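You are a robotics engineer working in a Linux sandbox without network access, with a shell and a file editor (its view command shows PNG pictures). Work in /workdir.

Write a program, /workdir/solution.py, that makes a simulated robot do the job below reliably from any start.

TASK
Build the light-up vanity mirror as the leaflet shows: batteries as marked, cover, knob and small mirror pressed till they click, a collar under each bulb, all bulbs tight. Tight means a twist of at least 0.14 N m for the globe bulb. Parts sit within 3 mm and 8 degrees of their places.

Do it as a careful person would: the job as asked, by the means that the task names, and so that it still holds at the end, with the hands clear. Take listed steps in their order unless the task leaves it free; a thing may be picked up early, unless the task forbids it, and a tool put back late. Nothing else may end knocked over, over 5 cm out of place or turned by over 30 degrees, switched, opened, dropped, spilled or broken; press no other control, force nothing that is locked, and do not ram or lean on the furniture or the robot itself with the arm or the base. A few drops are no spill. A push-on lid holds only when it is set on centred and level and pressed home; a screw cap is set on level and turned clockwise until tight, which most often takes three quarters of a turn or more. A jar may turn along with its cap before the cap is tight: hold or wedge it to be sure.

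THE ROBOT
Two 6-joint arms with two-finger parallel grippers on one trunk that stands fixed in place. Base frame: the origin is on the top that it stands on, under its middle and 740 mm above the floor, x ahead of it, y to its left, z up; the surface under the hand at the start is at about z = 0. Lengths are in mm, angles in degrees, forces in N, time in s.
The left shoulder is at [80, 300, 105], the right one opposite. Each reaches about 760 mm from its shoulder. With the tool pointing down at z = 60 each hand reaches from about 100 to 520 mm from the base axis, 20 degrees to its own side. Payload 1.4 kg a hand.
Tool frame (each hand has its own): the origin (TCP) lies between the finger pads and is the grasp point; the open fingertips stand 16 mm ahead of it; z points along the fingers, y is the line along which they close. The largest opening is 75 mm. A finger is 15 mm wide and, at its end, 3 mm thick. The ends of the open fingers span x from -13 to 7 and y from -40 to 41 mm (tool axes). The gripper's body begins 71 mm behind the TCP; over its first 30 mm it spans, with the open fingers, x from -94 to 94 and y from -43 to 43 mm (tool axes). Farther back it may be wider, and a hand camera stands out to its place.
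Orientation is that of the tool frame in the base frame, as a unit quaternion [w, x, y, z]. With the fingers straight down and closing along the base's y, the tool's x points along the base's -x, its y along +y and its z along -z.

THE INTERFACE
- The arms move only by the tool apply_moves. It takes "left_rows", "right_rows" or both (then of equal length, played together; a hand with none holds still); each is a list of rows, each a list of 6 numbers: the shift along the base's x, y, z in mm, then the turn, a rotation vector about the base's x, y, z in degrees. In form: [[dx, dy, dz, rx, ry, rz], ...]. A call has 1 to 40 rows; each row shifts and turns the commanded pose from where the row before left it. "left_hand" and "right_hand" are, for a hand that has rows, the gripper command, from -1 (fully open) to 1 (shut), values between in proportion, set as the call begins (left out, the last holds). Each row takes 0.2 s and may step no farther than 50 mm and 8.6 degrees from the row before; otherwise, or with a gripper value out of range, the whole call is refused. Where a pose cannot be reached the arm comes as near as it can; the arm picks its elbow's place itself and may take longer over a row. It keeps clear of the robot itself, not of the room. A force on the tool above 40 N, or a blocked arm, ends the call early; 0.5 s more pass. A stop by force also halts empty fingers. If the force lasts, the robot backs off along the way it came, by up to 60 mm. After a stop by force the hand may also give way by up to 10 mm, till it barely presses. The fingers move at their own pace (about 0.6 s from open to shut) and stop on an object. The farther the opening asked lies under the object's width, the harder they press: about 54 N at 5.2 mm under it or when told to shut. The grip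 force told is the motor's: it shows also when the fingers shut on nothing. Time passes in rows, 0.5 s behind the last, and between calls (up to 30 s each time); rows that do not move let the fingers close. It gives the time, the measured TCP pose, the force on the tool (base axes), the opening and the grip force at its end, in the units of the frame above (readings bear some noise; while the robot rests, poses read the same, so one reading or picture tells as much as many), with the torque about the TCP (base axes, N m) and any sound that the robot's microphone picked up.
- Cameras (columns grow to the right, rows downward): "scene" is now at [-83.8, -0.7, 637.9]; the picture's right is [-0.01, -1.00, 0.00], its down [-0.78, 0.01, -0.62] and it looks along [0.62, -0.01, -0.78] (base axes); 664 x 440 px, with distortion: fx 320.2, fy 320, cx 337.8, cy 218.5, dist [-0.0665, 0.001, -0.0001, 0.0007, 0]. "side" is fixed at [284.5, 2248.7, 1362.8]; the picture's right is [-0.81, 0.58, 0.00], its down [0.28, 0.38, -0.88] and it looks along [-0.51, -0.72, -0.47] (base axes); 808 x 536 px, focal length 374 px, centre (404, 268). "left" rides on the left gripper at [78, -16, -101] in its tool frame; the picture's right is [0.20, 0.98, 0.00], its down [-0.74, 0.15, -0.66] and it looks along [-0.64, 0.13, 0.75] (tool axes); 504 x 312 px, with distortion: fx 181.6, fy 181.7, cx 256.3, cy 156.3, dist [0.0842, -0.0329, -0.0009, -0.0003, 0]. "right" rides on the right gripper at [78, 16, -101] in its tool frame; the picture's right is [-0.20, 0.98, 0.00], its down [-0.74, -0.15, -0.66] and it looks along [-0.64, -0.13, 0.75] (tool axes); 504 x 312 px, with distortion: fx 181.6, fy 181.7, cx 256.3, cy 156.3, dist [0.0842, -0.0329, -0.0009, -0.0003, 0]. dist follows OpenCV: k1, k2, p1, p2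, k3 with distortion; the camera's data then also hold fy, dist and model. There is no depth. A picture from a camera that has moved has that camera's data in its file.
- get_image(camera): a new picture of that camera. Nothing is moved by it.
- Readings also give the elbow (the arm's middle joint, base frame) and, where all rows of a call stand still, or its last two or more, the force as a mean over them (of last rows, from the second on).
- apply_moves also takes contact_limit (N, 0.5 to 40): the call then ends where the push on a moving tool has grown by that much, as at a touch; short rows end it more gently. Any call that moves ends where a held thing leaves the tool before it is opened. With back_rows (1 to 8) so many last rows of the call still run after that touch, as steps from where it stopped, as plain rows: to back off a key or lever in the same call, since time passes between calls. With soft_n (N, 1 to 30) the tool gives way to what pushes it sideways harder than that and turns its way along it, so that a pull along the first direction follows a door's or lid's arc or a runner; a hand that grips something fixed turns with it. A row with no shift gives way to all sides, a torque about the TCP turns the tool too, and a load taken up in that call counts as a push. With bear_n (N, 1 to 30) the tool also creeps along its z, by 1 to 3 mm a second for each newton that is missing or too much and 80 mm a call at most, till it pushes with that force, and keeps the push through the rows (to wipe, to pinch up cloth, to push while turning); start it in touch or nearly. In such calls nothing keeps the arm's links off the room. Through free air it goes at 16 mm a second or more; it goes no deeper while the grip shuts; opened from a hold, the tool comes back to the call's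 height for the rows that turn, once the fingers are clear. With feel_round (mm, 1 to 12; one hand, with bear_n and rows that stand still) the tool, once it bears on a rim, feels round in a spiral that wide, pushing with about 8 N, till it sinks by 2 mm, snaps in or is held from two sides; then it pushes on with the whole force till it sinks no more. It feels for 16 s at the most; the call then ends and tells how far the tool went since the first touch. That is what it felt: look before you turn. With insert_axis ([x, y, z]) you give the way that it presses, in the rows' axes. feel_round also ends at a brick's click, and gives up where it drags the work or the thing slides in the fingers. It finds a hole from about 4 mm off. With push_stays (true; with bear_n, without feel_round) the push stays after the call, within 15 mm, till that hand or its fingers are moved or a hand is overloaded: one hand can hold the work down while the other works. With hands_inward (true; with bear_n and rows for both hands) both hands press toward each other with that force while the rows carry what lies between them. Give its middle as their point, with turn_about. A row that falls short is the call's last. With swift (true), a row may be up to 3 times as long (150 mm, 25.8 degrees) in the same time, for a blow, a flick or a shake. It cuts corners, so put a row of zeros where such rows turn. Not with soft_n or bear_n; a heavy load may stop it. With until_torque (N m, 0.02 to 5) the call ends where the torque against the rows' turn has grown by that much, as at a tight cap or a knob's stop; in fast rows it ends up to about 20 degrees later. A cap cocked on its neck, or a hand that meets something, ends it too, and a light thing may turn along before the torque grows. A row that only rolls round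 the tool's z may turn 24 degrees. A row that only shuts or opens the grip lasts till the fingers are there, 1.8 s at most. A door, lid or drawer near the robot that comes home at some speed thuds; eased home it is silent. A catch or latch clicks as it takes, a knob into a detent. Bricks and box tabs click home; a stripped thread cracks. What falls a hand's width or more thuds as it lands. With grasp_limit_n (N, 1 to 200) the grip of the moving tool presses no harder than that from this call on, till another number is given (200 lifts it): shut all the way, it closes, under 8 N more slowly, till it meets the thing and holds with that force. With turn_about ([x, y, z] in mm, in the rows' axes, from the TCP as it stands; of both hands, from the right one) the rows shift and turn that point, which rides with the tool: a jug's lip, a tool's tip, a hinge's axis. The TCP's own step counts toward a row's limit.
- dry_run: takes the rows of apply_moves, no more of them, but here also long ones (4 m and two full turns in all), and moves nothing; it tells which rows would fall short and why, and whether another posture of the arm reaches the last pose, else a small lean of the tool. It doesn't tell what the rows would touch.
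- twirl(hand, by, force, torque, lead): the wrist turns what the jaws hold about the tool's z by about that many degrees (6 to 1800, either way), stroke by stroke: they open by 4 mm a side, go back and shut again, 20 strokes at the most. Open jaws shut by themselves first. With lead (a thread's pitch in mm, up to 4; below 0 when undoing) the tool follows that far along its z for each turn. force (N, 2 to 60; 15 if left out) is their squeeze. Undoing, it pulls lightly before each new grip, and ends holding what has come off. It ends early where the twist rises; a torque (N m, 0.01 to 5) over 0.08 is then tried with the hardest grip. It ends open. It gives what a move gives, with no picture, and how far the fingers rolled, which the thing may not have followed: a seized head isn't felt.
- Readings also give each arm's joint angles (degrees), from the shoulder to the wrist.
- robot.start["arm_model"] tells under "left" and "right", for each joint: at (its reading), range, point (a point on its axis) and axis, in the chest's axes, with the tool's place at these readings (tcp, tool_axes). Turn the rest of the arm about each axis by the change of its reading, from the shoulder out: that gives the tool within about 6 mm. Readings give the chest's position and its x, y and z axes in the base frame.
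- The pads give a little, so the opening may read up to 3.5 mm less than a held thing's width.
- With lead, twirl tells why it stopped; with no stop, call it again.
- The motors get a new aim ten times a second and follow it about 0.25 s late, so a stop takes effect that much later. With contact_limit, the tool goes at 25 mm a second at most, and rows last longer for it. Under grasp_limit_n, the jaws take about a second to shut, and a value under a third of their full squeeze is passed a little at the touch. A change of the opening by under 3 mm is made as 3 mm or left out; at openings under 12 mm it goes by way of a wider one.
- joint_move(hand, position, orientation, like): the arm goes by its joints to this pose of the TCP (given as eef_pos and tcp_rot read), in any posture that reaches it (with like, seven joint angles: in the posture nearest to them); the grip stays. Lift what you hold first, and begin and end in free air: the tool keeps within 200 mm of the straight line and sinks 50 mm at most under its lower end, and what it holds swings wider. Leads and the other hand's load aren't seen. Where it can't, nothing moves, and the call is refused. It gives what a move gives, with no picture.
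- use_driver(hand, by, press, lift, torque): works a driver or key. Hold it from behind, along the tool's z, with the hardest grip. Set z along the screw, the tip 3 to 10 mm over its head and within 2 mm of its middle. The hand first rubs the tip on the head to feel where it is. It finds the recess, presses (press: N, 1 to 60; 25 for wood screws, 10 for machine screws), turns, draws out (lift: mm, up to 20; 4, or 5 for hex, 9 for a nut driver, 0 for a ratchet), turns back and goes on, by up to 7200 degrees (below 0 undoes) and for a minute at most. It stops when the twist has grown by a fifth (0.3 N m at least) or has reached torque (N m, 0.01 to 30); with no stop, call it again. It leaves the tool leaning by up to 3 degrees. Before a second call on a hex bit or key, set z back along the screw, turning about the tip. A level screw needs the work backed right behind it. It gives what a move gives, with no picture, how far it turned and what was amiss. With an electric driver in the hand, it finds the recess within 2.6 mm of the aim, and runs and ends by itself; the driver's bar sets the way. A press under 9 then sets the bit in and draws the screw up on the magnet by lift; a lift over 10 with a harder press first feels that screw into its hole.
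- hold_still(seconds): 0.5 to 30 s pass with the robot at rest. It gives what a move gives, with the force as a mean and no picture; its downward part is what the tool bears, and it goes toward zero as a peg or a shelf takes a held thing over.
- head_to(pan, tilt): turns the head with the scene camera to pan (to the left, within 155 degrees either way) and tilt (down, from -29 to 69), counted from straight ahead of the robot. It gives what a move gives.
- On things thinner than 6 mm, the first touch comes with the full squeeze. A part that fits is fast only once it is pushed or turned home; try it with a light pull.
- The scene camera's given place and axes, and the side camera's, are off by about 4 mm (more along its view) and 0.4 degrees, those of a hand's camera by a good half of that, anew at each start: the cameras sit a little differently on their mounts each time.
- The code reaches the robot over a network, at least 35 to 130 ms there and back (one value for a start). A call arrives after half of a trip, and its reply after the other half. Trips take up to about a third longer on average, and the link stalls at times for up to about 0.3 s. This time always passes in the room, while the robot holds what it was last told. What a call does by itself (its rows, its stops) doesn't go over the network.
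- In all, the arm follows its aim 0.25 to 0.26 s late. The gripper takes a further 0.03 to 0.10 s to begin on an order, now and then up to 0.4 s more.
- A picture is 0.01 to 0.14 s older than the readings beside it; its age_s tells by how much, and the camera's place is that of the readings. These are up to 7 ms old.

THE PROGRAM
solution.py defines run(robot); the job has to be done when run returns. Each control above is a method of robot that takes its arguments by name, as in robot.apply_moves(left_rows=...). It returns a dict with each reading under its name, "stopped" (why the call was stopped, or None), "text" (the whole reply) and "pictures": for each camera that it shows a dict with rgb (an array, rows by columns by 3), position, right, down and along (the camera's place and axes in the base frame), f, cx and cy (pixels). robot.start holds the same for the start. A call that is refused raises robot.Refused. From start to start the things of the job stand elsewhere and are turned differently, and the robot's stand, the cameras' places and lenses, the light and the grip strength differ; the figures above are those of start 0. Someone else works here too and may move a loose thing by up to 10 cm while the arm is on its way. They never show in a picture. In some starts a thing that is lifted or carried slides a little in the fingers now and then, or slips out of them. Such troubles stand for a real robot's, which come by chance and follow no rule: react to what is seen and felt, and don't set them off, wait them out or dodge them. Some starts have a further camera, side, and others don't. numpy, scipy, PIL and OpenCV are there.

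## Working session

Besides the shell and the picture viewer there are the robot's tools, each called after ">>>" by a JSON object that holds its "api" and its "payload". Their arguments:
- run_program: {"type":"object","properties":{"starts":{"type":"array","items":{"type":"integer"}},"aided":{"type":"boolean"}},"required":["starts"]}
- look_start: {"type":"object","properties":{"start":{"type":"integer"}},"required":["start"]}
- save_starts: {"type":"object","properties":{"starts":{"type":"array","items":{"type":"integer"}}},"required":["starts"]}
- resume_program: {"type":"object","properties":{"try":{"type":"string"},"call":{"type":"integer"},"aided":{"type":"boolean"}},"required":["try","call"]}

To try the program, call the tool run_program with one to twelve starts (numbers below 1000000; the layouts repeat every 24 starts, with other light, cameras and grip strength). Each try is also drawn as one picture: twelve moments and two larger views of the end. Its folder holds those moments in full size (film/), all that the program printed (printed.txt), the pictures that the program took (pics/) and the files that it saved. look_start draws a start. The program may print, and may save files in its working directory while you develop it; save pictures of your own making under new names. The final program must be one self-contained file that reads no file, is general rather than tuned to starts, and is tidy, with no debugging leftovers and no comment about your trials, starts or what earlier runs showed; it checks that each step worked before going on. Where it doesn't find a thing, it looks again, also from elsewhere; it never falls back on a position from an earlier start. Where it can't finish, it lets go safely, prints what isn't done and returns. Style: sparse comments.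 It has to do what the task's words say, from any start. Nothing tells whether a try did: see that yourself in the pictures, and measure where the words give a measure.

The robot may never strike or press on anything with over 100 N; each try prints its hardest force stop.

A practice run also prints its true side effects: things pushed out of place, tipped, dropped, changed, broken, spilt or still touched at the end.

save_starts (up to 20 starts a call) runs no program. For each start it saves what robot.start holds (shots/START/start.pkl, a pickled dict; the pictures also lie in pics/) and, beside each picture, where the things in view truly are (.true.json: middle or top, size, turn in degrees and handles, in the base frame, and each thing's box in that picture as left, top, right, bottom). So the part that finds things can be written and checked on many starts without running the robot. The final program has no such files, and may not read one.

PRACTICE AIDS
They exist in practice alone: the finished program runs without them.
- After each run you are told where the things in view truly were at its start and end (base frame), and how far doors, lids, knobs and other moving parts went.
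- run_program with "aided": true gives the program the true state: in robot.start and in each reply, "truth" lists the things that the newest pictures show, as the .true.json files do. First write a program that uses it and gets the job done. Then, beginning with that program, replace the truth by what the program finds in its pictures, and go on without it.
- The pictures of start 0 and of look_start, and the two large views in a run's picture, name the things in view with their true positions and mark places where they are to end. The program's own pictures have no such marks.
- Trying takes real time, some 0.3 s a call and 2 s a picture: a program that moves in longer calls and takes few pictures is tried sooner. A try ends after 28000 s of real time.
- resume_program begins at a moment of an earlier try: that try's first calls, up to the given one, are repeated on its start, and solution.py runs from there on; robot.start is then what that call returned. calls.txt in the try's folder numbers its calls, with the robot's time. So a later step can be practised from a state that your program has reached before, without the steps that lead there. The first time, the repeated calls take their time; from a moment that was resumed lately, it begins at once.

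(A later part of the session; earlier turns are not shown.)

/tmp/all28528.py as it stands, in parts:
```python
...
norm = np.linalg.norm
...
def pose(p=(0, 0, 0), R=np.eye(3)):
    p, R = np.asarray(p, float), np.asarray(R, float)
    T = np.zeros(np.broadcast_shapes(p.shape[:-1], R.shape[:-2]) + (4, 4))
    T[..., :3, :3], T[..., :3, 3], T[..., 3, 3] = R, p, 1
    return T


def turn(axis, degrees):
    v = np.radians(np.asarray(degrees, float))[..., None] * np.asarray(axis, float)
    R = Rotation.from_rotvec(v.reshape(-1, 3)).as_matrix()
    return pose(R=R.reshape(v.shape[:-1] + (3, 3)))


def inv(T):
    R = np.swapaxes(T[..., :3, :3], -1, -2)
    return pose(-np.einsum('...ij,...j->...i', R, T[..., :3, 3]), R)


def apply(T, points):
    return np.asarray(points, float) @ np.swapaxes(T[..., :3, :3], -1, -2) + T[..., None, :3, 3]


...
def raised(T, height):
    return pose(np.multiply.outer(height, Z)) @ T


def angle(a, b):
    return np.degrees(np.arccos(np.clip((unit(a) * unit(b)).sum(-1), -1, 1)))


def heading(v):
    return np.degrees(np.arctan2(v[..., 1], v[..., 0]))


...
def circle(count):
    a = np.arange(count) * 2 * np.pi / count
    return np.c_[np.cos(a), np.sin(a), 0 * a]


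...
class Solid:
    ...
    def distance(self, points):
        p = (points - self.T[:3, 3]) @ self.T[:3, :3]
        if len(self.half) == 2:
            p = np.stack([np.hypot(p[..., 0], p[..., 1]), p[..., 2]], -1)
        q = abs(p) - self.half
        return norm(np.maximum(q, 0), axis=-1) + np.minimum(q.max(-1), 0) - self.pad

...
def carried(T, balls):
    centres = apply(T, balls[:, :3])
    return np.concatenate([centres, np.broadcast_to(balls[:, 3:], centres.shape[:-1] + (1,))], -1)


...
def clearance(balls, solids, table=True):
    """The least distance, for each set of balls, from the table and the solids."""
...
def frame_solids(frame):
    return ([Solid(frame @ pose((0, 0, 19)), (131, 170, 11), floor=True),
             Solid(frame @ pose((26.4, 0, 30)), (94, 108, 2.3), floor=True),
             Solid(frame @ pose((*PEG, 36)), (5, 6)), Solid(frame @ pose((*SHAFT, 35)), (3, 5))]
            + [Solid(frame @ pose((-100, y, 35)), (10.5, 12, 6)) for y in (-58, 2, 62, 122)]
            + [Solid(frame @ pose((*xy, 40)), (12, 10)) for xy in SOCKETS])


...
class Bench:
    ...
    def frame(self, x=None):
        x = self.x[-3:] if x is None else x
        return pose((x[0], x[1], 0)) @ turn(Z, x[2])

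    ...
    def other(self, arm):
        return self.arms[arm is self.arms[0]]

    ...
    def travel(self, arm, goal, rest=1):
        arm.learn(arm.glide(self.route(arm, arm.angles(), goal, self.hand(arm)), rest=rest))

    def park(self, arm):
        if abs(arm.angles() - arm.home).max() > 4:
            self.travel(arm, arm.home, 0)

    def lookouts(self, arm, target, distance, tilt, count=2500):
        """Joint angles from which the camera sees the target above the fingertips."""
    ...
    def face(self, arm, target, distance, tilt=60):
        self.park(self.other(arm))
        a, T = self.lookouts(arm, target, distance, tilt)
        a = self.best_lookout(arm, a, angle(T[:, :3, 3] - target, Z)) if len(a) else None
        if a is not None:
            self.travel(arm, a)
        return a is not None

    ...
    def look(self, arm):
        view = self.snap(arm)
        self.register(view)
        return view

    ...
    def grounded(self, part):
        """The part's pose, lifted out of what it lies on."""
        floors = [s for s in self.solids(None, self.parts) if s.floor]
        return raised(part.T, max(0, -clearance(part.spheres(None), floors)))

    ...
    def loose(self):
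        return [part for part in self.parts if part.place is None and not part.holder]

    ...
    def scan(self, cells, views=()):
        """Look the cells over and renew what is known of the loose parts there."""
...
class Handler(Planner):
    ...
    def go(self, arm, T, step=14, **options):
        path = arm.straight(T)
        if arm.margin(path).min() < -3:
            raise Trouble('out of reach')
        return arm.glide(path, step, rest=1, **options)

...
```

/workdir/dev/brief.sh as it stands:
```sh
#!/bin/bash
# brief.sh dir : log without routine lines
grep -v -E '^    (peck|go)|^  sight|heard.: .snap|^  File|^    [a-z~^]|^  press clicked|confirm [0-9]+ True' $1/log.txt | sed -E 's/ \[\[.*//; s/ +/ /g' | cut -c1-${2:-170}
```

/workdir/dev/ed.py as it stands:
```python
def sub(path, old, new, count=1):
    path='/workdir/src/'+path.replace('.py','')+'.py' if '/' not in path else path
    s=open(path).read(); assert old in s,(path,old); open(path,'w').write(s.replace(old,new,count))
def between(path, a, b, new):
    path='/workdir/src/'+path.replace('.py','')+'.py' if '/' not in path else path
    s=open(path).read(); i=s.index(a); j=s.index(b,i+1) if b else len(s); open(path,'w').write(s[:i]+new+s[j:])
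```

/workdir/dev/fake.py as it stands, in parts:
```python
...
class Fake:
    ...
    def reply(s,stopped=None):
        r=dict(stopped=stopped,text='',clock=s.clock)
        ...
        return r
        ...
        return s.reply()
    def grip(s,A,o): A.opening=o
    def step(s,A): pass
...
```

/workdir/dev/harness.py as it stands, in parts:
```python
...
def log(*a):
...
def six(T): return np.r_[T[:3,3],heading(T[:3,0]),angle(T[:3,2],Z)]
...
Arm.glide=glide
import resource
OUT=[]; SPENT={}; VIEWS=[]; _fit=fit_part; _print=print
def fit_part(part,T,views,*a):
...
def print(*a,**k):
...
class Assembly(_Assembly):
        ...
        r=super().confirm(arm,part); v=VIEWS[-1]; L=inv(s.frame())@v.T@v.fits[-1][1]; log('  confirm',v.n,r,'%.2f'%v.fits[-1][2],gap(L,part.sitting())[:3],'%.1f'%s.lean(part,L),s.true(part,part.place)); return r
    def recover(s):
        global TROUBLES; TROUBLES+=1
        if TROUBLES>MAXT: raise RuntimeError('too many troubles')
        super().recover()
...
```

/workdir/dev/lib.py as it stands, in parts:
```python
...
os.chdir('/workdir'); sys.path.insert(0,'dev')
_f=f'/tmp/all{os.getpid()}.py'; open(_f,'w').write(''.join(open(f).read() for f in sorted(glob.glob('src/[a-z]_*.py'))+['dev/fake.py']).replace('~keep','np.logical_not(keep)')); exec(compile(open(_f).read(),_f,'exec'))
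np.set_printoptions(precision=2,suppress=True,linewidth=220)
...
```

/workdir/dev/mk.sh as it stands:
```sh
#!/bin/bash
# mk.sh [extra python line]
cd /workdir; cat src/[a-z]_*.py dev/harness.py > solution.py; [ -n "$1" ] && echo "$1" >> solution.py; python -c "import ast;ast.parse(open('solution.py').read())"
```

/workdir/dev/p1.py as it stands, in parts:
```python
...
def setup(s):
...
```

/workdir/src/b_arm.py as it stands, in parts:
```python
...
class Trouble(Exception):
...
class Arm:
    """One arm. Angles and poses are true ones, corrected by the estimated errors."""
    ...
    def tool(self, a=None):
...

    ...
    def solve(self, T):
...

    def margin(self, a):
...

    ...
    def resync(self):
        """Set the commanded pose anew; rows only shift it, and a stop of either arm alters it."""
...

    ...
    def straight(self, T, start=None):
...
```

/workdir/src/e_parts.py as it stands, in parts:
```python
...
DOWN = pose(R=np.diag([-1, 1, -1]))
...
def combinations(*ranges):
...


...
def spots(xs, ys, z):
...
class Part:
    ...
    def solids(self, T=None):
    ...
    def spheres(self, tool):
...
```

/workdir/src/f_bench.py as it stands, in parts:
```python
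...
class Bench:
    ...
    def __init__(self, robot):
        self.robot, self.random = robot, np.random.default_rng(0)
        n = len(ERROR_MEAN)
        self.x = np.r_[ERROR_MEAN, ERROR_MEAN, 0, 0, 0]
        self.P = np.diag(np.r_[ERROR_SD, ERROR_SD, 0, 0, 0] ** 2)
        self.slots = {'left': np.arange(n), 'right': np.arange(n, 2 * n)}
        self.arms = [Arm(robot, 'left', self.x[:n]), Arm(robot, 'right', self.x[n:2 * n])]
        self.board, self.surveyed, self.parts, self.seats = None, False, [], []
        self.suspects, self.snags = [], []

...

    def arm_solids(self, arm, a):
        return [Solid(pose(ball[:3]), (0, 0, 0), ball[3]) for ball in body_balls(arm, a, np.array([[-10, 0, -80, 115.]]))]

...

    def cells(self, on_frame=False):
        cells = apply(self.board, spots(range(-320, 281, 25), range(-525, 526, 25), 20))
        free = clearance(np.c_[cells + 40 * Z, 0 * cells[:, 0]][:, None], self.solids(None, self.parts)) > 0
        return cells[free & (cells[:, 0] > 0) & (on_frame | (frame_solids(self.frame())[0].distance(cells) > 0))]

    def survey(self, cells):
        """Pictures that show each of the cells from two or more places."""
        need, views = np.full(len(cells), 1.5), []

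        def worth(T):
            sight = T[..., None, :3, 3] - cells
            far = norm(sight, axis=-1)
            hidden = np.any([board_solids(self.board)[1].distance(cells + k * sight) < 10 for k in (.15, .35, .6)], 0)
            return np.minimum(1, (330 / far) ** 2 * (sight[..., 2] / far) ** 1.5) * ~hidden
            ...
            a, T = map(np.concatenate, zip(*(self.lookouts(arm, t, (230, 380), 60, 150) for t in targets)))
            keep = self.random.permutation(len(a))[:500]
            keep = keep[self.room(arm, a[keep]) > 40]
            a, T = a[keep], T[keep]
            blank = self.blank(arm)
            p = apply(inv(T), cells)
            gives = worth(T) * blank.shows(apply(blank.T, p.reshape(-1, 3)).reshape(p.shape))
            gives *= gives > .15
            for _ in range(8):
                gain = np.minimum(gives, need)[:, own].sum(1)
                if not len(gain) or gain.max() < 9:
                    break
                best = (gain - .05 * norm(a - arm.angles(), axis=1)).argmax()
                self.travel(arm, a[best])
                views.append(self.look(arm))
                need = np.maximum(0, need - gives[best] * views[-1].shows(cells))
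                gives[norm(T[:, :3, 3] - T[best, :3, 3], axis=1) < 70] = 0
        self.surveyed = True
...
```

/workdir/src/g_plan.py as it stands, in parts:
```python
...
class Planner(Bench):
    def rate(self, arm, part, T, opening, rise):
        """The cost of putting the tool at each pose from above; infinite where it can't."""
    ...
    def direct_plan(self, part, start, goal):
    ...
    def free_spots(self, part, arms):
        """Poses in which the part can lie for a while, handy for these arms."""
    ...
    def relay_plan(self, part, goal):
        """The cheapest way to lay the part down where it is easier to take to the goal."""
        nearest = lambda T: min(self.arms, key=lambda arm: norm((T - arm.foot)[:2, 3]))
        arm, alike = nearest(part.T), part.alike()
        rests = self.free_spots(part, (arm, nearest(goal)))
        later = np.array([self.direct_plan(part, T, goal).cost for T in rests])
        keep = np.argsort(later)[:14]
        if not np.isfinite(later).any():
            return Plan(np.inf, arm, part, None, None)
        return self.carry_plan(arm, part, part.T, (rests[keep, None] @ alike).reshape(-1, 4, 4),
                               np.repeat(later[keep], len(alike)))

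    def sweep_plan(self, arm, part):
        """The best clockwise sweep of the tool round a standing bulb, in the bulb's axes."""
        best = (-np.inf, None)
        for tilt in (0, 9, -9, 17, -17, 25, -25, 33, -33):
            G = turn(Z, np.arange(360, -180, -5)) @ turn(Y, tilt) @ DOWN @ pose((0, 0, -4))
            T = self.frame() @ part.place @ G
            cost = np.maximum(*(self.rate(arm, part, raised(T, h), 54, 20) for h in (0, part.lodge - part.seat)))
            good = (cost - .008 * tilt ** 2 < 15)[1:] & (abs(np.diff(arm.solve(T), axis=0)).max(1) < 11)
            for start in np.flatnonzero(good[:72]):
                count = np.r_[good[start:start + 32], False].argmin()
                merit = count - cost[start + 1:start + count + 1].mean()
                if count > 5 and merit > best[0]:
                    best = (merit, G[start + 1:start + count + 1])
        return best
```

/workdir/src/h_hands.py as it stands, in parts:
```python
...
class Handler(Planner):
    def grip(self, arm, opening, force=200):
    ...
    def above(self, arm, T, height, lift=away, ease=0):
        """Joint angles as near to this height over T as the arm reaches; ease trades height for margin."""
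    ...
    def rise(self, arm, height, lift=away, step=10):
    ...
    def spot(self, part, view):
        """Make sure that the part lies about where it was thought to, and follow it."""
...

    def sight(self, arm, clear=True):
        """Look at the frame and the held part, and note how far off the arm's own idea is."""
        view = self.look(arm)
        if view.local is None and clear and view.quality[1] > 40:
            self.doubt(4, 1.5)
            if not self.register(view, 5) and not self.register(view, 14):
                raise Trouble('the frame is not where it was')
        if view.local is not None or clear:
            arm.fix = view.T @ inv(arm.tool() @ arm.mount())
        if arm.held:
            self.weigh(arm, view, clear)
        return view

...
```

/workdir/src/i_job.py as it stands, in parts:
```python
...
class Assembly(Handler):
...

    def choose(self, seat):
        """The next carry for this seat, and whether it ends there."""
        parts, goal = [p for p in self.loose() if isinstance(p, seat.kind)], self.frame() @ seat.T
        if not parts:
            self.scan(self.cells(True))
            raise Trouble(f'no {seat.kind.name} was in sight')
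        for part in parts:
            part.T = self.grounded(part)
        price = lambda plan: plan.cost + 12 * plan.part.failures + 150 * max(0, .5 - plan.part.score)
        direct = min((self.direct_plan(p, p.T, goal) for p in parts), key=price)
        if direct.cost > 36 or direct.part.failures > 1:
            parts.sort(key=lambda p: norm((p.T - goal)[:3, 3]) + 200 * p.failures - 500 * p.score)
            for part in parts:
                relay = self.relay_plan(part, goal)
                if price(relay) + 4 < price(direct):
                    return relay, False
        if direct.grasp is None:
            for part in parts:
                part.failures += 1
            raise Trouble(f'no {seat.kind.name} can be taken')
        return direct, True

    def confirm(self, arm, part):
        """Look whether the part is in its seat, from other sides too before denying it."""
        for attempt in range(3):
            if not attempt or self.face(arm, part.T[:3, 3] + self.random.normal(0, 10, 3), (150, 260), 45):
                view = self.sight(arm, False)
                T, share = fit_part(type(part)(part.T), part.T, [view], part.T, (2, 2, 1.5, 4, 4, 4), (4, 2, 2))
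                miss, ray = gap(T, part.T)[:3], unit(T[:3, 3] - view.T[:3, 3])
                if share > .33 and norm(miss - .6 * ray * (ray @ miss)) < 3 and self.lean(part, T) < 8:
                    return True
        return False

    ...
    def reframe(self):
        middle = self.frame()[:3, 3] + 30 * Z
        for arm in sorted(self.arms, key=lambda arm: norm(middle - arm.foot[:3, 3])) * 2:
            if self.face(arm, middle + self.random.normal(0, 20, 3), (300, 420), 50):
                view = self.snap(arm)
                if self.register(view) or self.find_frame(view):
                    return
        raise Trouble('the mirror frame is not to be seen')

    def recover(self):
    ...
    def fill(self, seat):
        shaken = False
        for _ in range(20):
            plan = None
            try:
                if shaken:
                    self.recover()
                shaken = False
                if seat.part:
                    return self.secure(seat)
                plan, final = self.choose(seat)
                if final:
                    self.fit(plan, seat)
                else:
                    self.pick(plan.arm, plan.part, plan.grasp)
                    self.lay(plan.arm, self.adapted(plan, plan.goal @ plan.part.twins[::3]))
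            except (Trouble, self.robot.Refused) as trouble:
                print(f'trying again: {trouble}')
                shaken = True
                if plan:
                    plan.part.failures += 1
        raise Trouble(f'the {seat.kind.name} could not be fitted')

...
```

View /workdir/v/a.png

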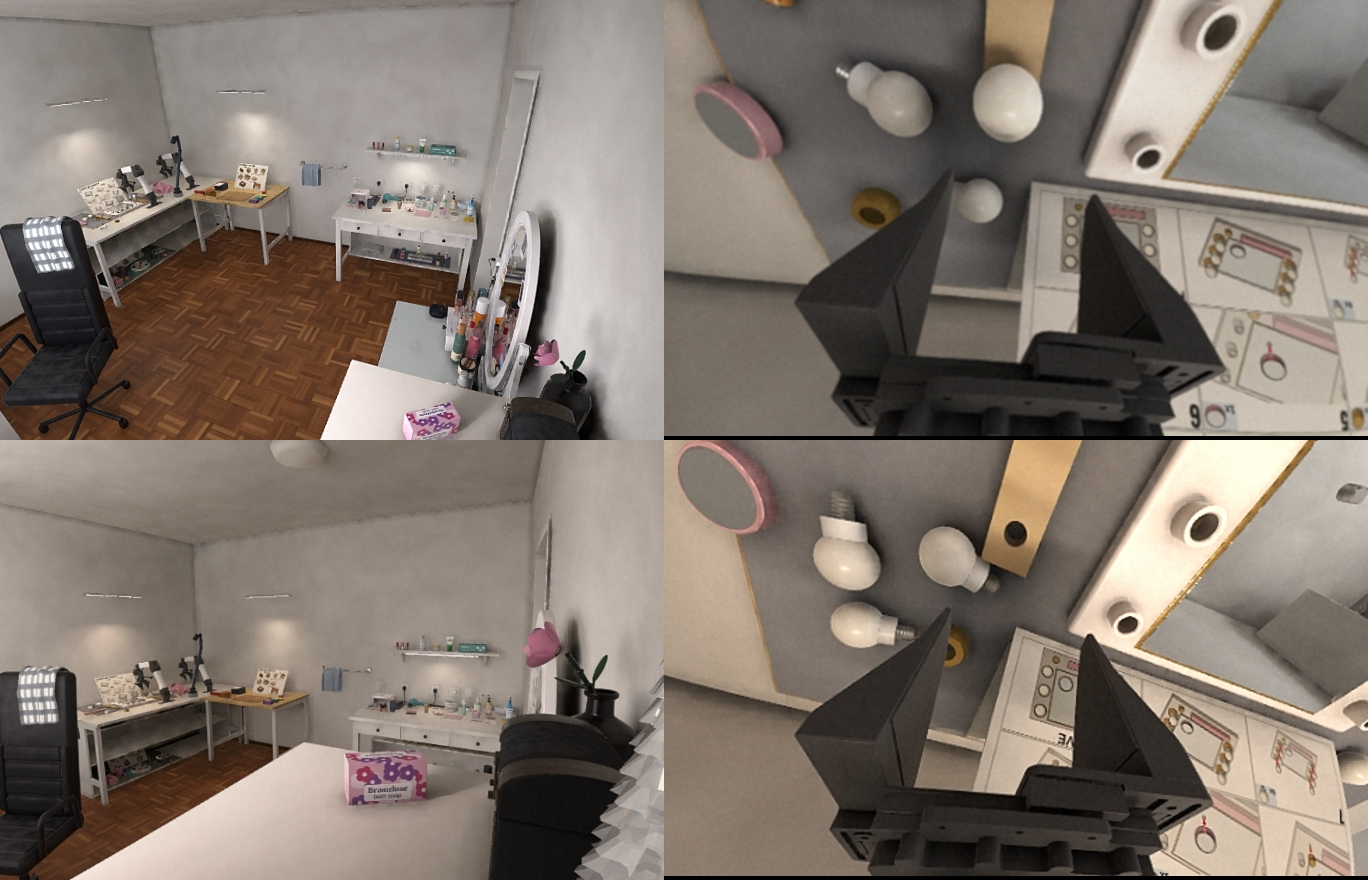

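```bash
cd /workdir && cat > /tmp/e.py <<'EOF'
exec(open('/workdir/dev/ed.py').read())
between('f_bench',"    def cells(self","    def survey",'''    def cells(self, on_frame=False, beyond=0):
        cells = apply(self.board, spots(range(-320 - beyond, 281, 25), range(-525 - beyond, 526 + beyond, 25), 20))
        free = clearance(np.c_[cells + 40 * Z, 0 * cells[:, 0]][:, None], self.solids(None, self.parts)) > 0
        free &= np.min([norm(cells - arm.foot[:3, 3], axis=1) for arm in self.arms], 0) < 780
        return cells[free & (cells[:, 0] > -.4 * beyond) & (on_frame | (frame_solids(self.frame())[0].distance(cells) > 0))]

''')
sub('f_bench',"for _ in range(8):\n                gain","for _ in range(8 + len(cells) // 400):\n                gain")
sub('g_plan',"    def sweep_plan(",'''    def drag_plan(self, part):
        """An arm, a pose of its shut fingertips on the part, and a shift to a handier spot."""
        arm = self.nearest(part.T)
        balls, foot = part.spheres(None), arm.foot[:3, 3]
        points = [part.T[:3, 3] + 4 * Z] if isinstance(part, Collar) else []
        points += sorted(balls[:, :3] + balls[:, 3:] * Z, key=lambda p: norm(p - foot) - 9 * p[2])[:3]
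        things = [s for s in self.solids(None, [part]) if not s.floor] + frame_solids(self.frame())[:1]
        shifts = np.vstack([length * circle(18) for length in (55, 110)])
        room = np.array([clearance(carried(pose(k * shifts), balls), things, False) for k in (.2, .4, .6, .8, 1)])
        toll = (.3 * abs(norm(part.T[:3, 3] + shifts - foot, axis=1) - 330) - 3 * np.minimum(room.min(0), 3)
                - np.minimum(room[-1], 25) + self.random.uniform(0, 2 * part.failures, len(shifts)))
        spin, pitch, roll = combinations(range(-24, 25, 8), range(0, 63, 4), range(-105, 106, 15))
        for point in points:
            T = (pose(point) @ turn(Z, heading(point - foot) + spin) @ turn(Y, -pitch) @ DOWN @ turn(Z, roll)
                 @ pose((-2, 0, -16)))
            first = self.rate(arm, part, T, 0, 12)
            T, first = T[first < np.inf], first[first < np.inf]
            for shift in shifts[np.argsort(toll)[:6]] if len(T) else ():
                cost = first + sum(self.rate(arm, part, pose(k * shift) @ T, 0, 12) for k in (.5, 1))
                if cost.min() < np.inf:
                    return arm, T[cost.argmin()], shift
        raise Trouble(f'the {part.name} is out of reach')

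    def sweep_plan(''')
sub('g_plan',"""        nearest = lambda T: min(self.arms, key=lambda arm: norm((T - arm.foot)[:2, 3]))
        arm, alike = nearest(part.T), part.alike()
        rests = self.free_spots(part, (arm, nearest(goal)))""","""        arm, alike = self.nearest(part.T), part.alike()
        rests = self.free_spots(part, (arm, self.nearest(goal)))""")
sub('f_bench',"    def arm_solids(","""    def nearest(self, T):
        return min(self.arms, key=lambda arm: norm((T - arm.foot)[:2, 3]))

    def arm_solids(""")
sub('h_hands',"    def sight(self",'''    def drag(self, part):
        """Draw a part that can't be grasped to a handier spot, with the shut fingertips on top of it."""
        arm = self.nearest(part.T)
        if self.face(arm, part.T[:3, 3], (130, 300)):
            self.spot(part, self.look(arm))
        arm, T, shift = self.drag_plan(part)
        self.park(self.other(arm))
        self.suspects += [part.T[:3, 3], part.T[:3, 3] + shift]
        self.grip(arm, 0, 20)
        arm.resync()
        self.travel(arm, self.above(arm, T, 30))
        self.go(arm, raised(T, -1), 6)
        for end in (T, pose(shift) @ T):
            self.go(arm, raised(end, -1), 7, push=-3.5 * Z)
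        self.rise(arm, 45)
        self.grip(arm, 60)

    def sight(self''')
between('i_job',"    def choose(self","    def confirm",'''    def choose(self, seat):
        """The next carry for this seat, and whether it ends there."""
        parts, goal = [p for p in self.loose() if isinstance(p, seat.kind)], self.frame() @ seat.T
        if not parts:
            self.search_all()
            raise Trouble(f'no {seat.kind.name} was in sight')
        for part in parts:
            part.T = self.grounded(part)
        price = lambda plan: plan.cost + 12 * plan.part.failures + 150 * max(0, .5 - plan.part.score)
        direct = min((self.direct_plan(p, p.T, goal) for p in parts), key=price)
        parts.sort(key=lambda p: norm((p.T - goal)[:3, 3]) + 200 * p.failures - 500 * p.score)
        if direct.cost > 36 or direct.part.failures > 1:
            for part in parts:
                relay = self.relay_plan(part, goal)
                if price(relay) + 4 < price(direct):
                    return relay, False
        if direct.grasp is None:
            for part in parts:
                part.failures += 1
            if parts[0].failures > 1:
                self.drag(parts[0])
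            raise Trouble(f'no {seat.kind.name} could be taken')
        return direct, True

    def search_all(self):
        """Look the mat over again, and the table round it every second time."""
        self.searches, self.surveyed = self.searches + 1, False
        self.scan(self.cells(True, 0 if self.searches % 2 else 225))

''')
sub('i_job',"""        shaken = False
        for _ in range(20):
            plan = None
            try:
                if shaken:
                    self.recover()
""","""        shaken, troubles, self.searches = False, 0, 0
        for _ in range(24):
            plan = None
            try:
                if shaken:
                    self.recover()
                    if troubles % 5 == 0 and not seat.part:
                        self.search_all()
""")
sub('i_job',"                shaken = True\n","                shaken, troubles = True, troubles + 1\n")
sub('f_bench',"self.suspects, self.snags = [], []","self.suspects, self.snags, self.searches = [], [], 0")
sub('i_job',"""        middle = self.frame()[:3, 3] + 30 * Z
        for arm in sorted(self.arms, key=lambda arm: norm(middle - arm.foot[:3, 3])) * 2:""","""        middle, near = self.frame()[:3, 3] + 30 * Z, self.nearest(self.frame())
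        for arm in (near, self.other(near)) * 2:""")
EOF
python /tmp/e.py; cat > dev/p4.py <<'EOF'
exec(open('dev/p1.py').read().split("if __name__")[0])
for s,kind in ((18,Cover),(23,Collar),(23,Bulb),(23,Cover)):
    B=setup(s); p=max((p for p in B.loose() if isinstance(p,kind)),key=lambda p:p.T[1,3]); p.failures=2
    t=time.time()
    try:
        arm,T,shift=B.drag_plan(p); print(s,p.name,p.T[:3,3],arm.name,apply(T,[(2,0,16)]),angle(T[:3,2],-Z),arm.solve(T),shift,time.time()-t)
        print(' above',arm.tool(B.above(arm,T,30))[:3,3]-T[:3,3], arm.margin(arm.straight(pose(shift)@T,T)))
        print(' lookouts',len(B.lookouts(arm,p.T[:3,3],(130,300),60)[0]))
    except Trouble as e: print(s,e)
print(len(B.cells()),len(B.cells(True)),len(B.cells(True,225)))
EOF
python dev/p4.py
```

```text
18 cover [389. 928.  18.] left [[300.38 918.35  28.  ]] 36.0 [ 71.72  64.1  -53.33  43.53   3.49 -93.68] [-55.   -95.26   0.  ] 0.21613383293151855
 above [ -4.04 -17.16  24.27] [24.51 24.71 24.92 25.14 25.36 25.6  25.84 26.1  26.37 26.65]
 lookouts 72
23 collar [461. 849.  17.] left [[461. 849.  21.]] 36.0 [  56.53   68.06  -57.56   43.98    3.6  -108.97] [-110.    0.    0.] 0.1593153476715088
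 above [ -2.91 -16.78  24.7 ] [ 9.81 10.6  11.4  12.22 13.06 13.92 14.79 15.68 16.58 17.5 ]
 lookouts 90
23 bulb [480.03 797.57  28.58] left [[480.03 797.57  48.58]] 31.99999999999999 [  54.29   65.41  -61.06   54.14   -1.88 -100.91] [-42.13 -35.35   0.  ] 0.2501363754272461
 above [ -5.91 -14.17  25.77] [17.33 17.59 17.86 18.14 18.43]
 lookouts 139
23 cover [250. 926.  18.] left [[246.55 836.93  28.  ]] 15.999999999999972 [ 74.88  57.77 -50.16  66.61   1.74 -93.62] [-103.37  -37.62    0.  ] 0.5343425273895264
 above [-1.6  -8.11 28.84] [23.86 25.89 27.38 28.43 29.5  30.6  31.72 32.87 34.04 35.15]
 lookouts 139
704 847 1251
```

```bash
cd /workdir && python - <<'EOF'
exec(open('/workdir/dev/ed.py').read())
sub('dev/fake.py',"    def grip(s,A,o)","    def joint_move(s,**k): return s.reply()\n    def grip(s,A,o)")
sub('dev/harness.py',"import resource\n","""_resync=Arm.resync
def resync(s):
    b=s.read.copy(); c=JOB.robot.clock; _resync(s)
    if abs(s.read-b).max()>.35: log('  resync',s.name,s.read-b,'lead',s.command-s.read,'%.1fs'%(JOB.robot.clock-c))
Arm.resync=resync
import resource
""")
sub('dev/harness.py',"    def recover(s):","""    def drag_plan(s,part):
        r=super().drag_plan(part); log('DRAG',part.name,r[0].name,six(inv(s.frame())@part.T),r[2],'call',s.robot.n); return r
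    def recover(s):""")
EOF
(python dev/p1.py "[0,18]" & python dev/p1.py "[23,13]"; wait) 2>&1 | tail -20
```

```text
23 19s Cov:L64[50](30,30) Col!!!!FAIL[] Bul~L35[60](1,0):L32[60](33,40)s135/33
13 19s Bat:R43[34](10,20) Bul:R34[50](2,45)s155/9 Bul~L31[60](14,0):L27[60](33,40)s155/9
0 63s Bat~R24[34](10,10):R19[34](10,10) Bat~R21[34](0,0):L18[34](0,0) Bul~L44[24](14,0):L28[60](33,40)s155/9 Bul~R30[60](14,0):R26[60](33,40)s155/9 Bul~L41[49](14,0):L26[60](33,40)s155/9 Bul~R31[60](5,15):R26[60](38,35)s155/9
18 17s Bat~L28[70](0,0):L15[34](10,10) Cov!!!!FAIL[]
```

```bash
cd /workdir && dev/mk.sh "MAXT=30"; (nohup sh -c 'while true; do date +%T; free -m | sed -n 2p; ps -eo rss,comm --sort=-rss | head -5 | tail -4 | tr "\n" " "; echo; sleep 120; done' > /tmp/mem.log 2>&1 &) 
```

```text
(no output)
```

>>> {"api": "run_program", "payload": {"starts": [18,23,13], "aided": true}}

```text
start 18: the program ran to its end; ended at 81 s after 27 calls; force stops 0; side effects: none; picture: runs/030_start18/film.png
truly, at the start (base frame, mm): bulb collar middle [329.0, 67.0, 14.0], turned -13.0 degrees; bulb collar middle [505.0, 163.0, 17.0], turned -82.0 degrees; globe bulb middle [468.0, 253.0, 25.0], turned -82.0 degrees; globe bulb middle [369.0, 280.0, 44.0], turned -101.0 degrees; globe bulb middle [388.0, 195.0, 25.0], turned -107.0 degrees; battery middle [323.0, 210.0, 15.0], turned 88.0 degrees; battery middle [327.0, 144.0, 15.0], turned -6.0 degrees; battery cover middle [389.0, 928.0, 18.0], turned -177.0 degrees; magnifying mirror middle [434.0, 78.0, 15.0], turned -46.0 degrees; pink pyjama shorts middle [326.0, -84.0, 34.0], its own corners (two of the hem, then the upper outer ends) [[336.0, -38.0, 1.0], [207.0, -47.0, 1.0], [208.0, -151.0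, 5.0], [356.0, -177.0, 2.0]], the middle of its top edge [250.0, -104.0, 1.0], 18% lying open; craft board middle [400.0, 520.0, 15.0], turned -90.0 degrees; mirror frame middle [295.0, 520.0, 29.0], turned -90.0 degrees; leaflet middle [544.0, 520.0, 141.0], turned -90.0 degrees
truly, at the end (base frame, mm): bulb collar middle [505.0, 163.0, 17.0], turned -82.0 degrees; globe bulb middle [468.0, 253.0, 25.0], turned -82.0 degrees; battery cover middle [389.0, 928.0, 18.0], turned -177.0 degrees; mirror frame middle [295.0, 520.0, 29.0], turned -90.0 degrees; craft board middle [400.0, 520.0, 15.0], turned -90.0 degrees; leaflet middle [544.0, 520.0, 141.0], turned -90.0 degrees; pink pyjama shorts middle [326.0, -84.0, 34.0], its own corners (two of the hem, then the upper outer ends) [[336.0, -38.0, 1.0], [207.0, -47.0, 1.0], [208.0, -151.0, 5.0], [356.0, -177.0, 2.0]], the middle of its top edge [250.0, -104.0, 1.0], 18% lying open
no free way; not fitted: any part

start 23: the program ran to its end; ended at 2620 s after 1239 calls; force stops 0; side effects: none; picture: runs/030_start23/film.png
truly, at the start (base frame, mm): bulb collar middle [461.0, 849.0, 17.0], turned -84.0 degrees; bulb collar middle [493.0, 253.0, 17.0], turned -11.0 degrees; globe bulb middle [472.0, 788.0, 25.0], turned 50.0 degrees; globe bulb middle [492.0, 193.0, 25.0], turned 89.0 degrees; globe bulb middle [425.0, 170.0, 25.0], turned -166.0 degrees; globe bulb middle [408.0, 252.0, 25.0], turned 73.0 degrees; battery cover middle [250.0, 926.0, 18.0], turned -89.0 degrees; magnifying mirror middle [424.0, 88.0, 15.0], turned -70.0 degrees; pink pyjama shorts middle [326.0, -84.0, 34.0], its own corners (two of the hem, then the upper outer ends) [[336.0, -38.0, 1.0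], [207.0, -47.0, 1.0], [208.0, -151.0, 5.0], [356.0, -177.0, 2.0]], the middle of its top edge [250.0, -104.0, 1.0], 18% lying open; craft board middle [400.0, 520.0, 15.0], turned -90.0 degrees; leaflet middle [544.0, 520.0, 141.0], turned -90.0 degrees; mirror frame middle [295.0, 520.0, 29.0], turned -90.0 degrees; wash case middle [245.0, -40.0, -94.0], turned -90.0 degrees
truly, at the end (base frame, mm): bulb collar middle [250.0, 382.0, 39.0], turned -88.0 degrees; bulb collar middle [391.0, 383.0, 39.0], turned -89.0 degrees; bulb collar middle [321.0, 382.0, 39.0], turned 124.0 degrees; globe bulb middle [321.0, 382.0, 65.0], turned -135.0 degrees; globe bulb middle [250.0, 382.0, 65.0], turned 180.0 degrees; globe bulb middle [392.0, 382.0, 65.0], turned -133.0 degrees; battery cover middle [195.0, 552.0, 40.0], turned -90.0 degrees; dimmer knob middle [195.0, 405.0, 39.0], turned -23.0 degrees; magnifying mirror middle [273.0, 458.0, 40.0], turned 77.0 degrees; mirror frame middle [295.0, 520.0, 29.0], turned -90.0 degrees; craft board middle [400.0, 520.0, 15.0], turned -90.0 degrees; leaflet middle [545.0, 518.0, 141.0], turned -90.0 degrees; pink pyjama shorts middle [326.0, -82.0, 32.0], its own corners (two of the hem, then the upper outer ends) [[336.0, -38.0, 1.0], [206.0, -47.0, 1.0], [208.0, -151.0, 6.0], [356.0, -177.0, 2.0]], the middle of its top edge [250.0, -104.0, 1.0], 18% lying open
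trying again: the left arm was stopped: stopped in row 7 (left hand): the held thing left the tool; the commanded pose is now the measured one
trying again: the cover lies otherwise
trying again: no hold on the collar
trying again: no collar could be taken
trying again: no collar could be taken
trying again: out of reach
trying again: no bulb could be taken
trying again: no bulb could be taken
trying again: the bulb lies otherwise
trying again: the bulb lies otherwise
trying again: the bulb lies otherwise
trying again: the bulb is gone
trying again: the bulb lies otherwise
trying again: the bulb lies otherwise
trying again: the bulb is gone
trying again: the bulb lies otherwise
trying again: the bulb lies otherwise
trying again: the bulb lies otherwise
the mirror is built

start 13: the program ran to its end; ended at 2147 s after 1068 calls; force stops 0; side effects: none; picture: runs/030_start13/film.png
truly, at the start (base frame, mm): bulb collar middle [335.0, 88.0, 17.0], turned -90.0 degrees; bulb collar middle [410.0, 222.0, 14.0], turned 12.0 degrees; bulb collar middle [214.0, -520.0, 17.0], turned 103.0 degrees; globe bulb middle [486.0, 86.0, 25.0], turned 107.0 degrees; globe bulb middle [402.0, -426.0, 32.0], turned 34.0 degrees; globe bulb middle [335.0, -470.0, 44.0], turned -90.0 degrees; battery middle [215.0, -677.0, 13.0], turned 97.0 degrees; battery middle [210.0, -608.0, 15.0], turned -78.0 degrees; battery middle [372.0, -668.0, 15.0], turned -5.0 degrees; battery cover middle [411.0, 146.0, 18.0], turned 3.0 degrees; dimmer knob middle [282.0, -557.0, 16.0], turned 152.0 degrees; magnifying mirror middle [443.0, -672.0, 15.0], turned -175.0 degrees; pink pyjama shorts middle [376.0, -834.0, 34.0], its own corners (two of the hem, then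 the upper outer ends) [[386.0, -788.0, 1.0], [257.0, -797.0, 1.0], [258.0, -901.0, 5.0], [406.0, -927.0, 2.0]], the middle of its top edge [300.0, -854.0, 1.0], 18% lying open; mirror frame middle [345.0, -230.0, 29.0], turned -90.0 degrees
truly, at the end (base frame, mm): bulb collar middle [371.0, -368.0, 39.0], turned 95.0 degrees; bulb collar middle [442.0, -93.0, 39.0], turned 102.0 degrees; bulb collar middle [441.0, -369.0, 39.0], turned 144.0 degrees; bulb collar middle [371.0, -93.0, 39.0], turned -106.0 degrees; globe bulb middle [371.0, -92.0, 65.0], turned 96.0 degrees; globe bulb middle [371.0, -368.0, 65.0], turned -86.0 degrees; globe bulb middle [442.0, -369.0, 65.0], turned -133.0 degrees; globe bulb middle [442.0, -93.0, 65.0], turned -89.0 degrees; battery cover middle [245.0, -198.0, 40.0], turned -90.0 degrees; mirror frame middle [345.0, -230.0, 29.0], turned -90.0 degrees; craft board middle [450.0, -230.0, 15.0], turned -90.0 degrees; leaflet middle [594.0, -230.0, 141.0], turned -90.0 degrees
trying again: out of reach
trying again: out of reach
trying again: the collar is gone
trying again: the bulb lies otherwise
trying again: no bulb was in sight
the mirror is built
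```

```bash
cd /workdir; tail -6 /tmp/mem.log; cat runs/030_start18/log.txt | cut -c1-200; dev/brief.sh runs/030_start23 150 | grep -v -E '^ (spot|weigh|shut)'
```

```text
21:03:56
Mem:            3984         615        3388          13         208        3368
329632 python3.13 25248 python3.13 15616 python3.13 15316 process_api 
21:05:56
Mem:            3984         314        3690          13         207        3669
25248 python3.13 15620 python3.13 15256 process_api  4212 sh 
PRINT no free way; not fitted: any part
END call 27 clock 81.2 real 66 cpu 3 MB 164
SCAN 714 call 72 col87(166,329,17) col87(-237,223,11) bat76(25,-393,16) col76(-124,-328,18) bat75(-42,-434,16) kno75(-127,-486,9) bul74(170,260,28) co
== seat 0 battery call 72 clock 177.8 frame [281.1 514.5 0. ]
PLAN battery left cost 15 spread 34 tilts 2 0 [ -42. -434.3 16.3 83.6 1.9] -> [-100. -28. 37.] 0s call 72
MB 377
== seat 1 battery call 99 clock 229.8 frame [281. 514.6 0. ]
PLAN battery left cost 16 spread 34 tilts 10 10 [ 24.9 -393.3 16. 84.5 0.4] -> [-100. 32. 37.] 0s call 99
== seat 2 battery call 137 clock 288.8 frame [280.2 515.3 0.1]
PLAN battery left cost 19 spread 34 tilts 9 0 [ 43.7 -458.9 15.7 108.5 8.6] -> [-100. 92. 37.] 0s call 137
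 press NO CLICK 6 [-98.3 90.5 43.7 -90.9 0.1]
== seat 3 cover call 191 clock 366.0 frame [280. 514.9 -0. ]
PLAN cover left cost 61 spread 50 tilts 39 38 [-45.5 409.4 20. 91. 2.9] -> [-100. 32. 40.] 0s call 191
 call 203 apply_moves {'stopped in row 7 (left hand)': 'the held thing left the tool; the commanded pose is now the measured one'}
PRINT trying again: the left arm was stopped: stopped in row 7 (left hand): the held thing left the tool; the commanded pose is now the measured one
 resync right [-0.1 -0.4 -0.5 -0.3 -0.4 -0.2] lead [ 0. 0. 0.1 -0.5 -0.2 -0.1] 0.9s
SCAN 112 call 214 col84(21,315,19) cov83(-20,349,28) bul71(96,382,28)
PLAN cover left cost 52 spread 50 tilts 38 45 [-19.8 349.1 28.5 97.6 6.7] -> [-100. 32. 40.] 0s call 214
PRINT trying again: the cover lies otherwise
PLAN cover left cost 64 spread 50 tilts 23 30 [-21.1 358.9 27. 97.6 6.8] -> [-100. 32. 40.] 0s call 226
== seat 4 knob call 272 clock 482.8 frame [281.5 514.3 -0.2]
PLAN knob left cost 9 spread 46 tilts 1 0 [-125.7 -485.8 9.4 0.2 0.6] -> [-100. -115. 39.] 0s call 272
== seat 5 small mirror call 299 clock 525.2 frame [281.7 514.3 -0.1]
PLAN small mirror left cost 4 spread 75 tilts 4 0 [ 130.1 -431.1 16.5 3.2 3.5] -> [-22. -62. 40.] 0s call 299
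 call 324 apply_moves {'heard': 'pop'}
 press NO CLICK 5 [-21.3 -61.5 42.6 150.3 1.1]
== seat 6 collar call 340 clock 587.0 frame [280.8 514.7 0.2]
PLAN collar left cost 17 spread 64 tilts 2 0 [ -9.4 -318.4 17.4 4.8 1.7] -> [ 97. 138. 39.] 1s call 340
MB 377
== seat 7 collar call 364 clock 623.6 frame [281.4 515. 0.2]
PLAN collar left cost 5 spread 64 tilts 0 0 [-125.9 -327.5 17.7 -5.2 0.4] -> [ 97. -138. 39.] 0s call 364
== seat 8 collar call 388 clock 661.9 frame [281.3 514.3 0.2]
PLAN collar left cost 12 spread 64 tilts 0 0 [-236.3 223.5 11.4 1.3 0.2] -> [ 26. 138. 39.] 0s call 388
== seat 9 collar call 417 clock 703.5 frame [281.1 514.9 0.1]
PLAN collar left cost 7 spread 64 tilts 0 0 [ 199.9 -268.3 17.5 -0.4 0.1] -> [ 26. -138. 39.] 0s call 417
== seat 10 collar call 441 clock 741.7 frame [281.3 514. -0. ]
PLAN collar left cost 33 spread 64 tilts 31 30 [ 20. 315.6 18.7 0.2 1.5] -> [-45. 138. 39.] 0s call 441
PRINT trying again: no hold on the collar
SCAN 116 call 463 col91(166,329,17) col82(19,317,18) bul76(96,383,27) bul30(172,265,28)
PLAN collar left cost 34 spread 64 tilts 32 30 [ 19. 316.7 17.8 -0.6 1.7] -> [-45. 138. 39.] 0s call 463
== seat 11 collar call 492 clock 819.2 frame [280.9 514.2 0. ]
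PRINT trying again: no collar could be taken
 resync left [ 0.1 0.2 -0.4 0.1 0. 0. ] lead [-0.2 0.7 -0.6 0.7 -0. -0.1] 0.8s
DRAG collar left [165.5 333.5 16.9 -0.3 0.3] [-103.4 -37.6 0. ] call 501
 resync left [ 0. 0.2 -0.4 -0. -0. -0. ] lead [ 0.1 0.9 -0.6 0.1 -0.1 -0.2] 0.8s
PRINT trying again: no collar could be taken
SCAN 151 call 523 col86(73,300,17) bul66(170,260,27) bul45(97,383,28)
PLAN collar left cost 43 spread 64 tilts 31 30 [ 73.2 300.4 17.3 0.5 1.3] -> [ -45. -138. 39.] 1s call 523
PRINT trying again: out of reach
PLAN collar left cost 52 spread 64 tilts 39 38 [ 73.2 315.9 20.1 -0.4 1.5] -> [ -45. -138. 39.] 1s call 532
== seat 12 bulb call 556 clock 929.5 frame [281. 514.6 0.2]
RELAY bulb left cost 34 spread 60 tilts 0 0 [ 141.5 -348.3 30.3 12.2 73.6] -> [ -20.8 -340.6 28. ] 29s call 556
 resync left [-0.1 -0.1 -0.4 0.4 0. -0.1] lead [-0. 0.3 -0.4 0.5 0.1 0.2] 29.8s
PLAN bulb left cost 31 spread 60 tilts 33 40 [ -20.8 -340.6 28. -120.2 73.5] -> [ 97. 138. 78.] 1s call 574
 screw True 1150 idle 0.02 8 7 7 3 2 7 3 26 43 59 true [97, 138, 66] y28 t0
MB 377
== seat 13 bulb call 658 clock 1177.0 frame [284. 520.1 0.9]
PLAN bulb left cost 29 spread 60 tilts 35 40 [ 188.1 -349. 30.6 -99.7 73. ] -> [ 97. -138. 78.] 0s call 658
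 screw True 1150 idle 0.04 4 4 11 4 3 6 30 45 45 true [97, -138, 66] y16 t0
== seat 14 bulb call 732 clock 1352.3 frame [280.5 514.1 0.3]
PLAN bulb left cost 39 spread 50 tilts 34 40 [ 108.8 -280.9 29.1 -112.7 72. ] -> [ 26. 138. 78.] 22s call 732
 screw True 1150 idle 0.02 7 1 4 8 2 11 34 47 47 true [26, 138, 66] y45 t0
== seat 15 bulb call 806 clock 1547.1 frame [280.2 514.8 0.4]
PRINT trying again: no bulb could be taken
 resync left [-0.1 0.4 -0.5 0.1 -0. -0. ] lead [-0. 0.9 -0.8 0.8 0.1 0. ] 0.8s
DRAG bulb left [ 171.1 272.4 32.4 -132.1 66.9] [-103.4 37.6 0. ] call 814
PRINT trying again: no bulb could be taken
SCAN 149 call 838 bul55(97,383,27) bul39(179,269,29)
RELAY bulb left cost 61 spread 49 tilts 47 15 [ 97.1 382.6 28. -19.9 73.1] -> [ 39. -341.4 28. ] 15s call 838
PRINT trying again: the bulb lies otherwise
RELAY bulb left cost 70 spread 49 tilts 40 26 [ 98.4 391.6 30.2 -62. 73.5] -> [ -1.7 -401. 28. ] 15s call 848
PRINT trying again: the bulb lies otherwise
PRINT trying again: the bulb lies otherwise
SCAN 857 call 889 bul53(97,394,29) bul49(177,265,29) bul37(-170,375,21)
PLAN bulb left cost 73 spread 60 tilts 44 30 [ 177.1 265.4 28.8 -109.3 73. ] -> [ 26. -138. 78.] 16s call 889
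 resync left [ 0.1 -0.2 0.4 0. -0.3 0.3] lead [-0.2 -0.2 0.3 0.3 -0.2 0.4] 0.8s
PRINT trying again: the bulb is gone
 resync left [ 0. 0.1 -0.4 0.3 -0. 0. ] lead [-0.2 1.1 -1. 0.8 0.1 0.1] 0.8s
SCAN 95 call 908 bul80(97,382,28) bul70(178,261,28)
PLAN bulb left cost 22 spread 60 tilts 31 30 [ 177.6 260.6 37.6 -176.4 50.1] -> [ 26. -138. 78.] 0s call 908
PRINT trying again: the bulb lies otherwise
RELAY bulb left cost 64 spread 49 tilts 33 26 [ 178.3 263.3 28.3 -176.2 73.3] -> [ -0.9 -401.2 28. ] 6s call 918
PRINT trying again: the bulb lies otherwise
RELAY bulb left cost 50 spread 60 tilts 32 28 [-170.4 374.9 20.9 109.9 74.1] -> [ -0.9 -401.2 28. ] 11s call 928
PLAN bulb left cost 27 spread 60 tilts 33 40 [ -0.9 -401.2 28. -76.9 73.5] -> [ 26. -138. 78.] 16s call 946
 screw True 1150 idle 0.04 4 2 11 -1 11 7 33 38 45 true [26, -138, 66] y13 t0
== seat 16 bulb call 1020 clock 2099.4 frame [281.3 514.4 0.2]
RELAY bulb left cost 103 spread 49 tilts 47 15 [ 96.4 383.1 28. -14.7 73. ] -> [ -1.3 -400.6 28. ] 12s call 1020
 resync left [-0.1 0. -0.7 0.4 0. 0. ] lead [-0.1 0.5 -0.8 0.6 0. -0.2] 12.7s
PRINT trying again: the bulb is gone
SCAN 102 call 1035 bul83(177,264,31) bul71(101,385,24)
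RELAY bulb left cost 69 spread 49 tilts 46 15 [101. 385.1 28. -16.5 74.3] -> [ -20.9 -340.4 28. ] 7s call 1035
PRINT trying again: the bulb lies otherwise
PLAN bulb left cost 70 spread 60 tilts 45 30 [ 176.6 263.9 30.7 -110.2 74. ] -> [-45. 138. 78.] 13s call 1044
 screw True 1150 idle 0.03 10 3 4 8 9 7 16 43 45 true [-46, 138, 66] y-59 t0
== seat 17 bulb call 1119 clock 2344.4 frame [280.7 514.5 0.3]
RELAY bulb left cost 67 spread 49 tilts 53 14 [103.6 412.2 31.3 -27.7 63.2] -> [ 39.3 -341. 28. ] 8s call 1119
PRINT trying again: the bulb lies otherwise
PRINT trying again: the bulb lies otherwise
RELAY bulb left cost 54 spread 49 tilts 38 0 [ 96.9 381.4 30.2 -34.1 67.1] -> [ 58.8 -401.1 28. ] 7s call 1135
PLAN bulb left cost 36 spread 50 tilts 31 45 [ 58.8 -401.1 28. 165.6 73.5] -> [ -45. -138. 78.] 8s call 1159
 screw True 1150 idle 0.04 8 7 7 6 8 9 41 38 44 true [-45, -138, 66] y-34 t0
PRINT the mirror is built
END call 1239 clock 2620.3 real 3305 cpu 312 MB 377
```

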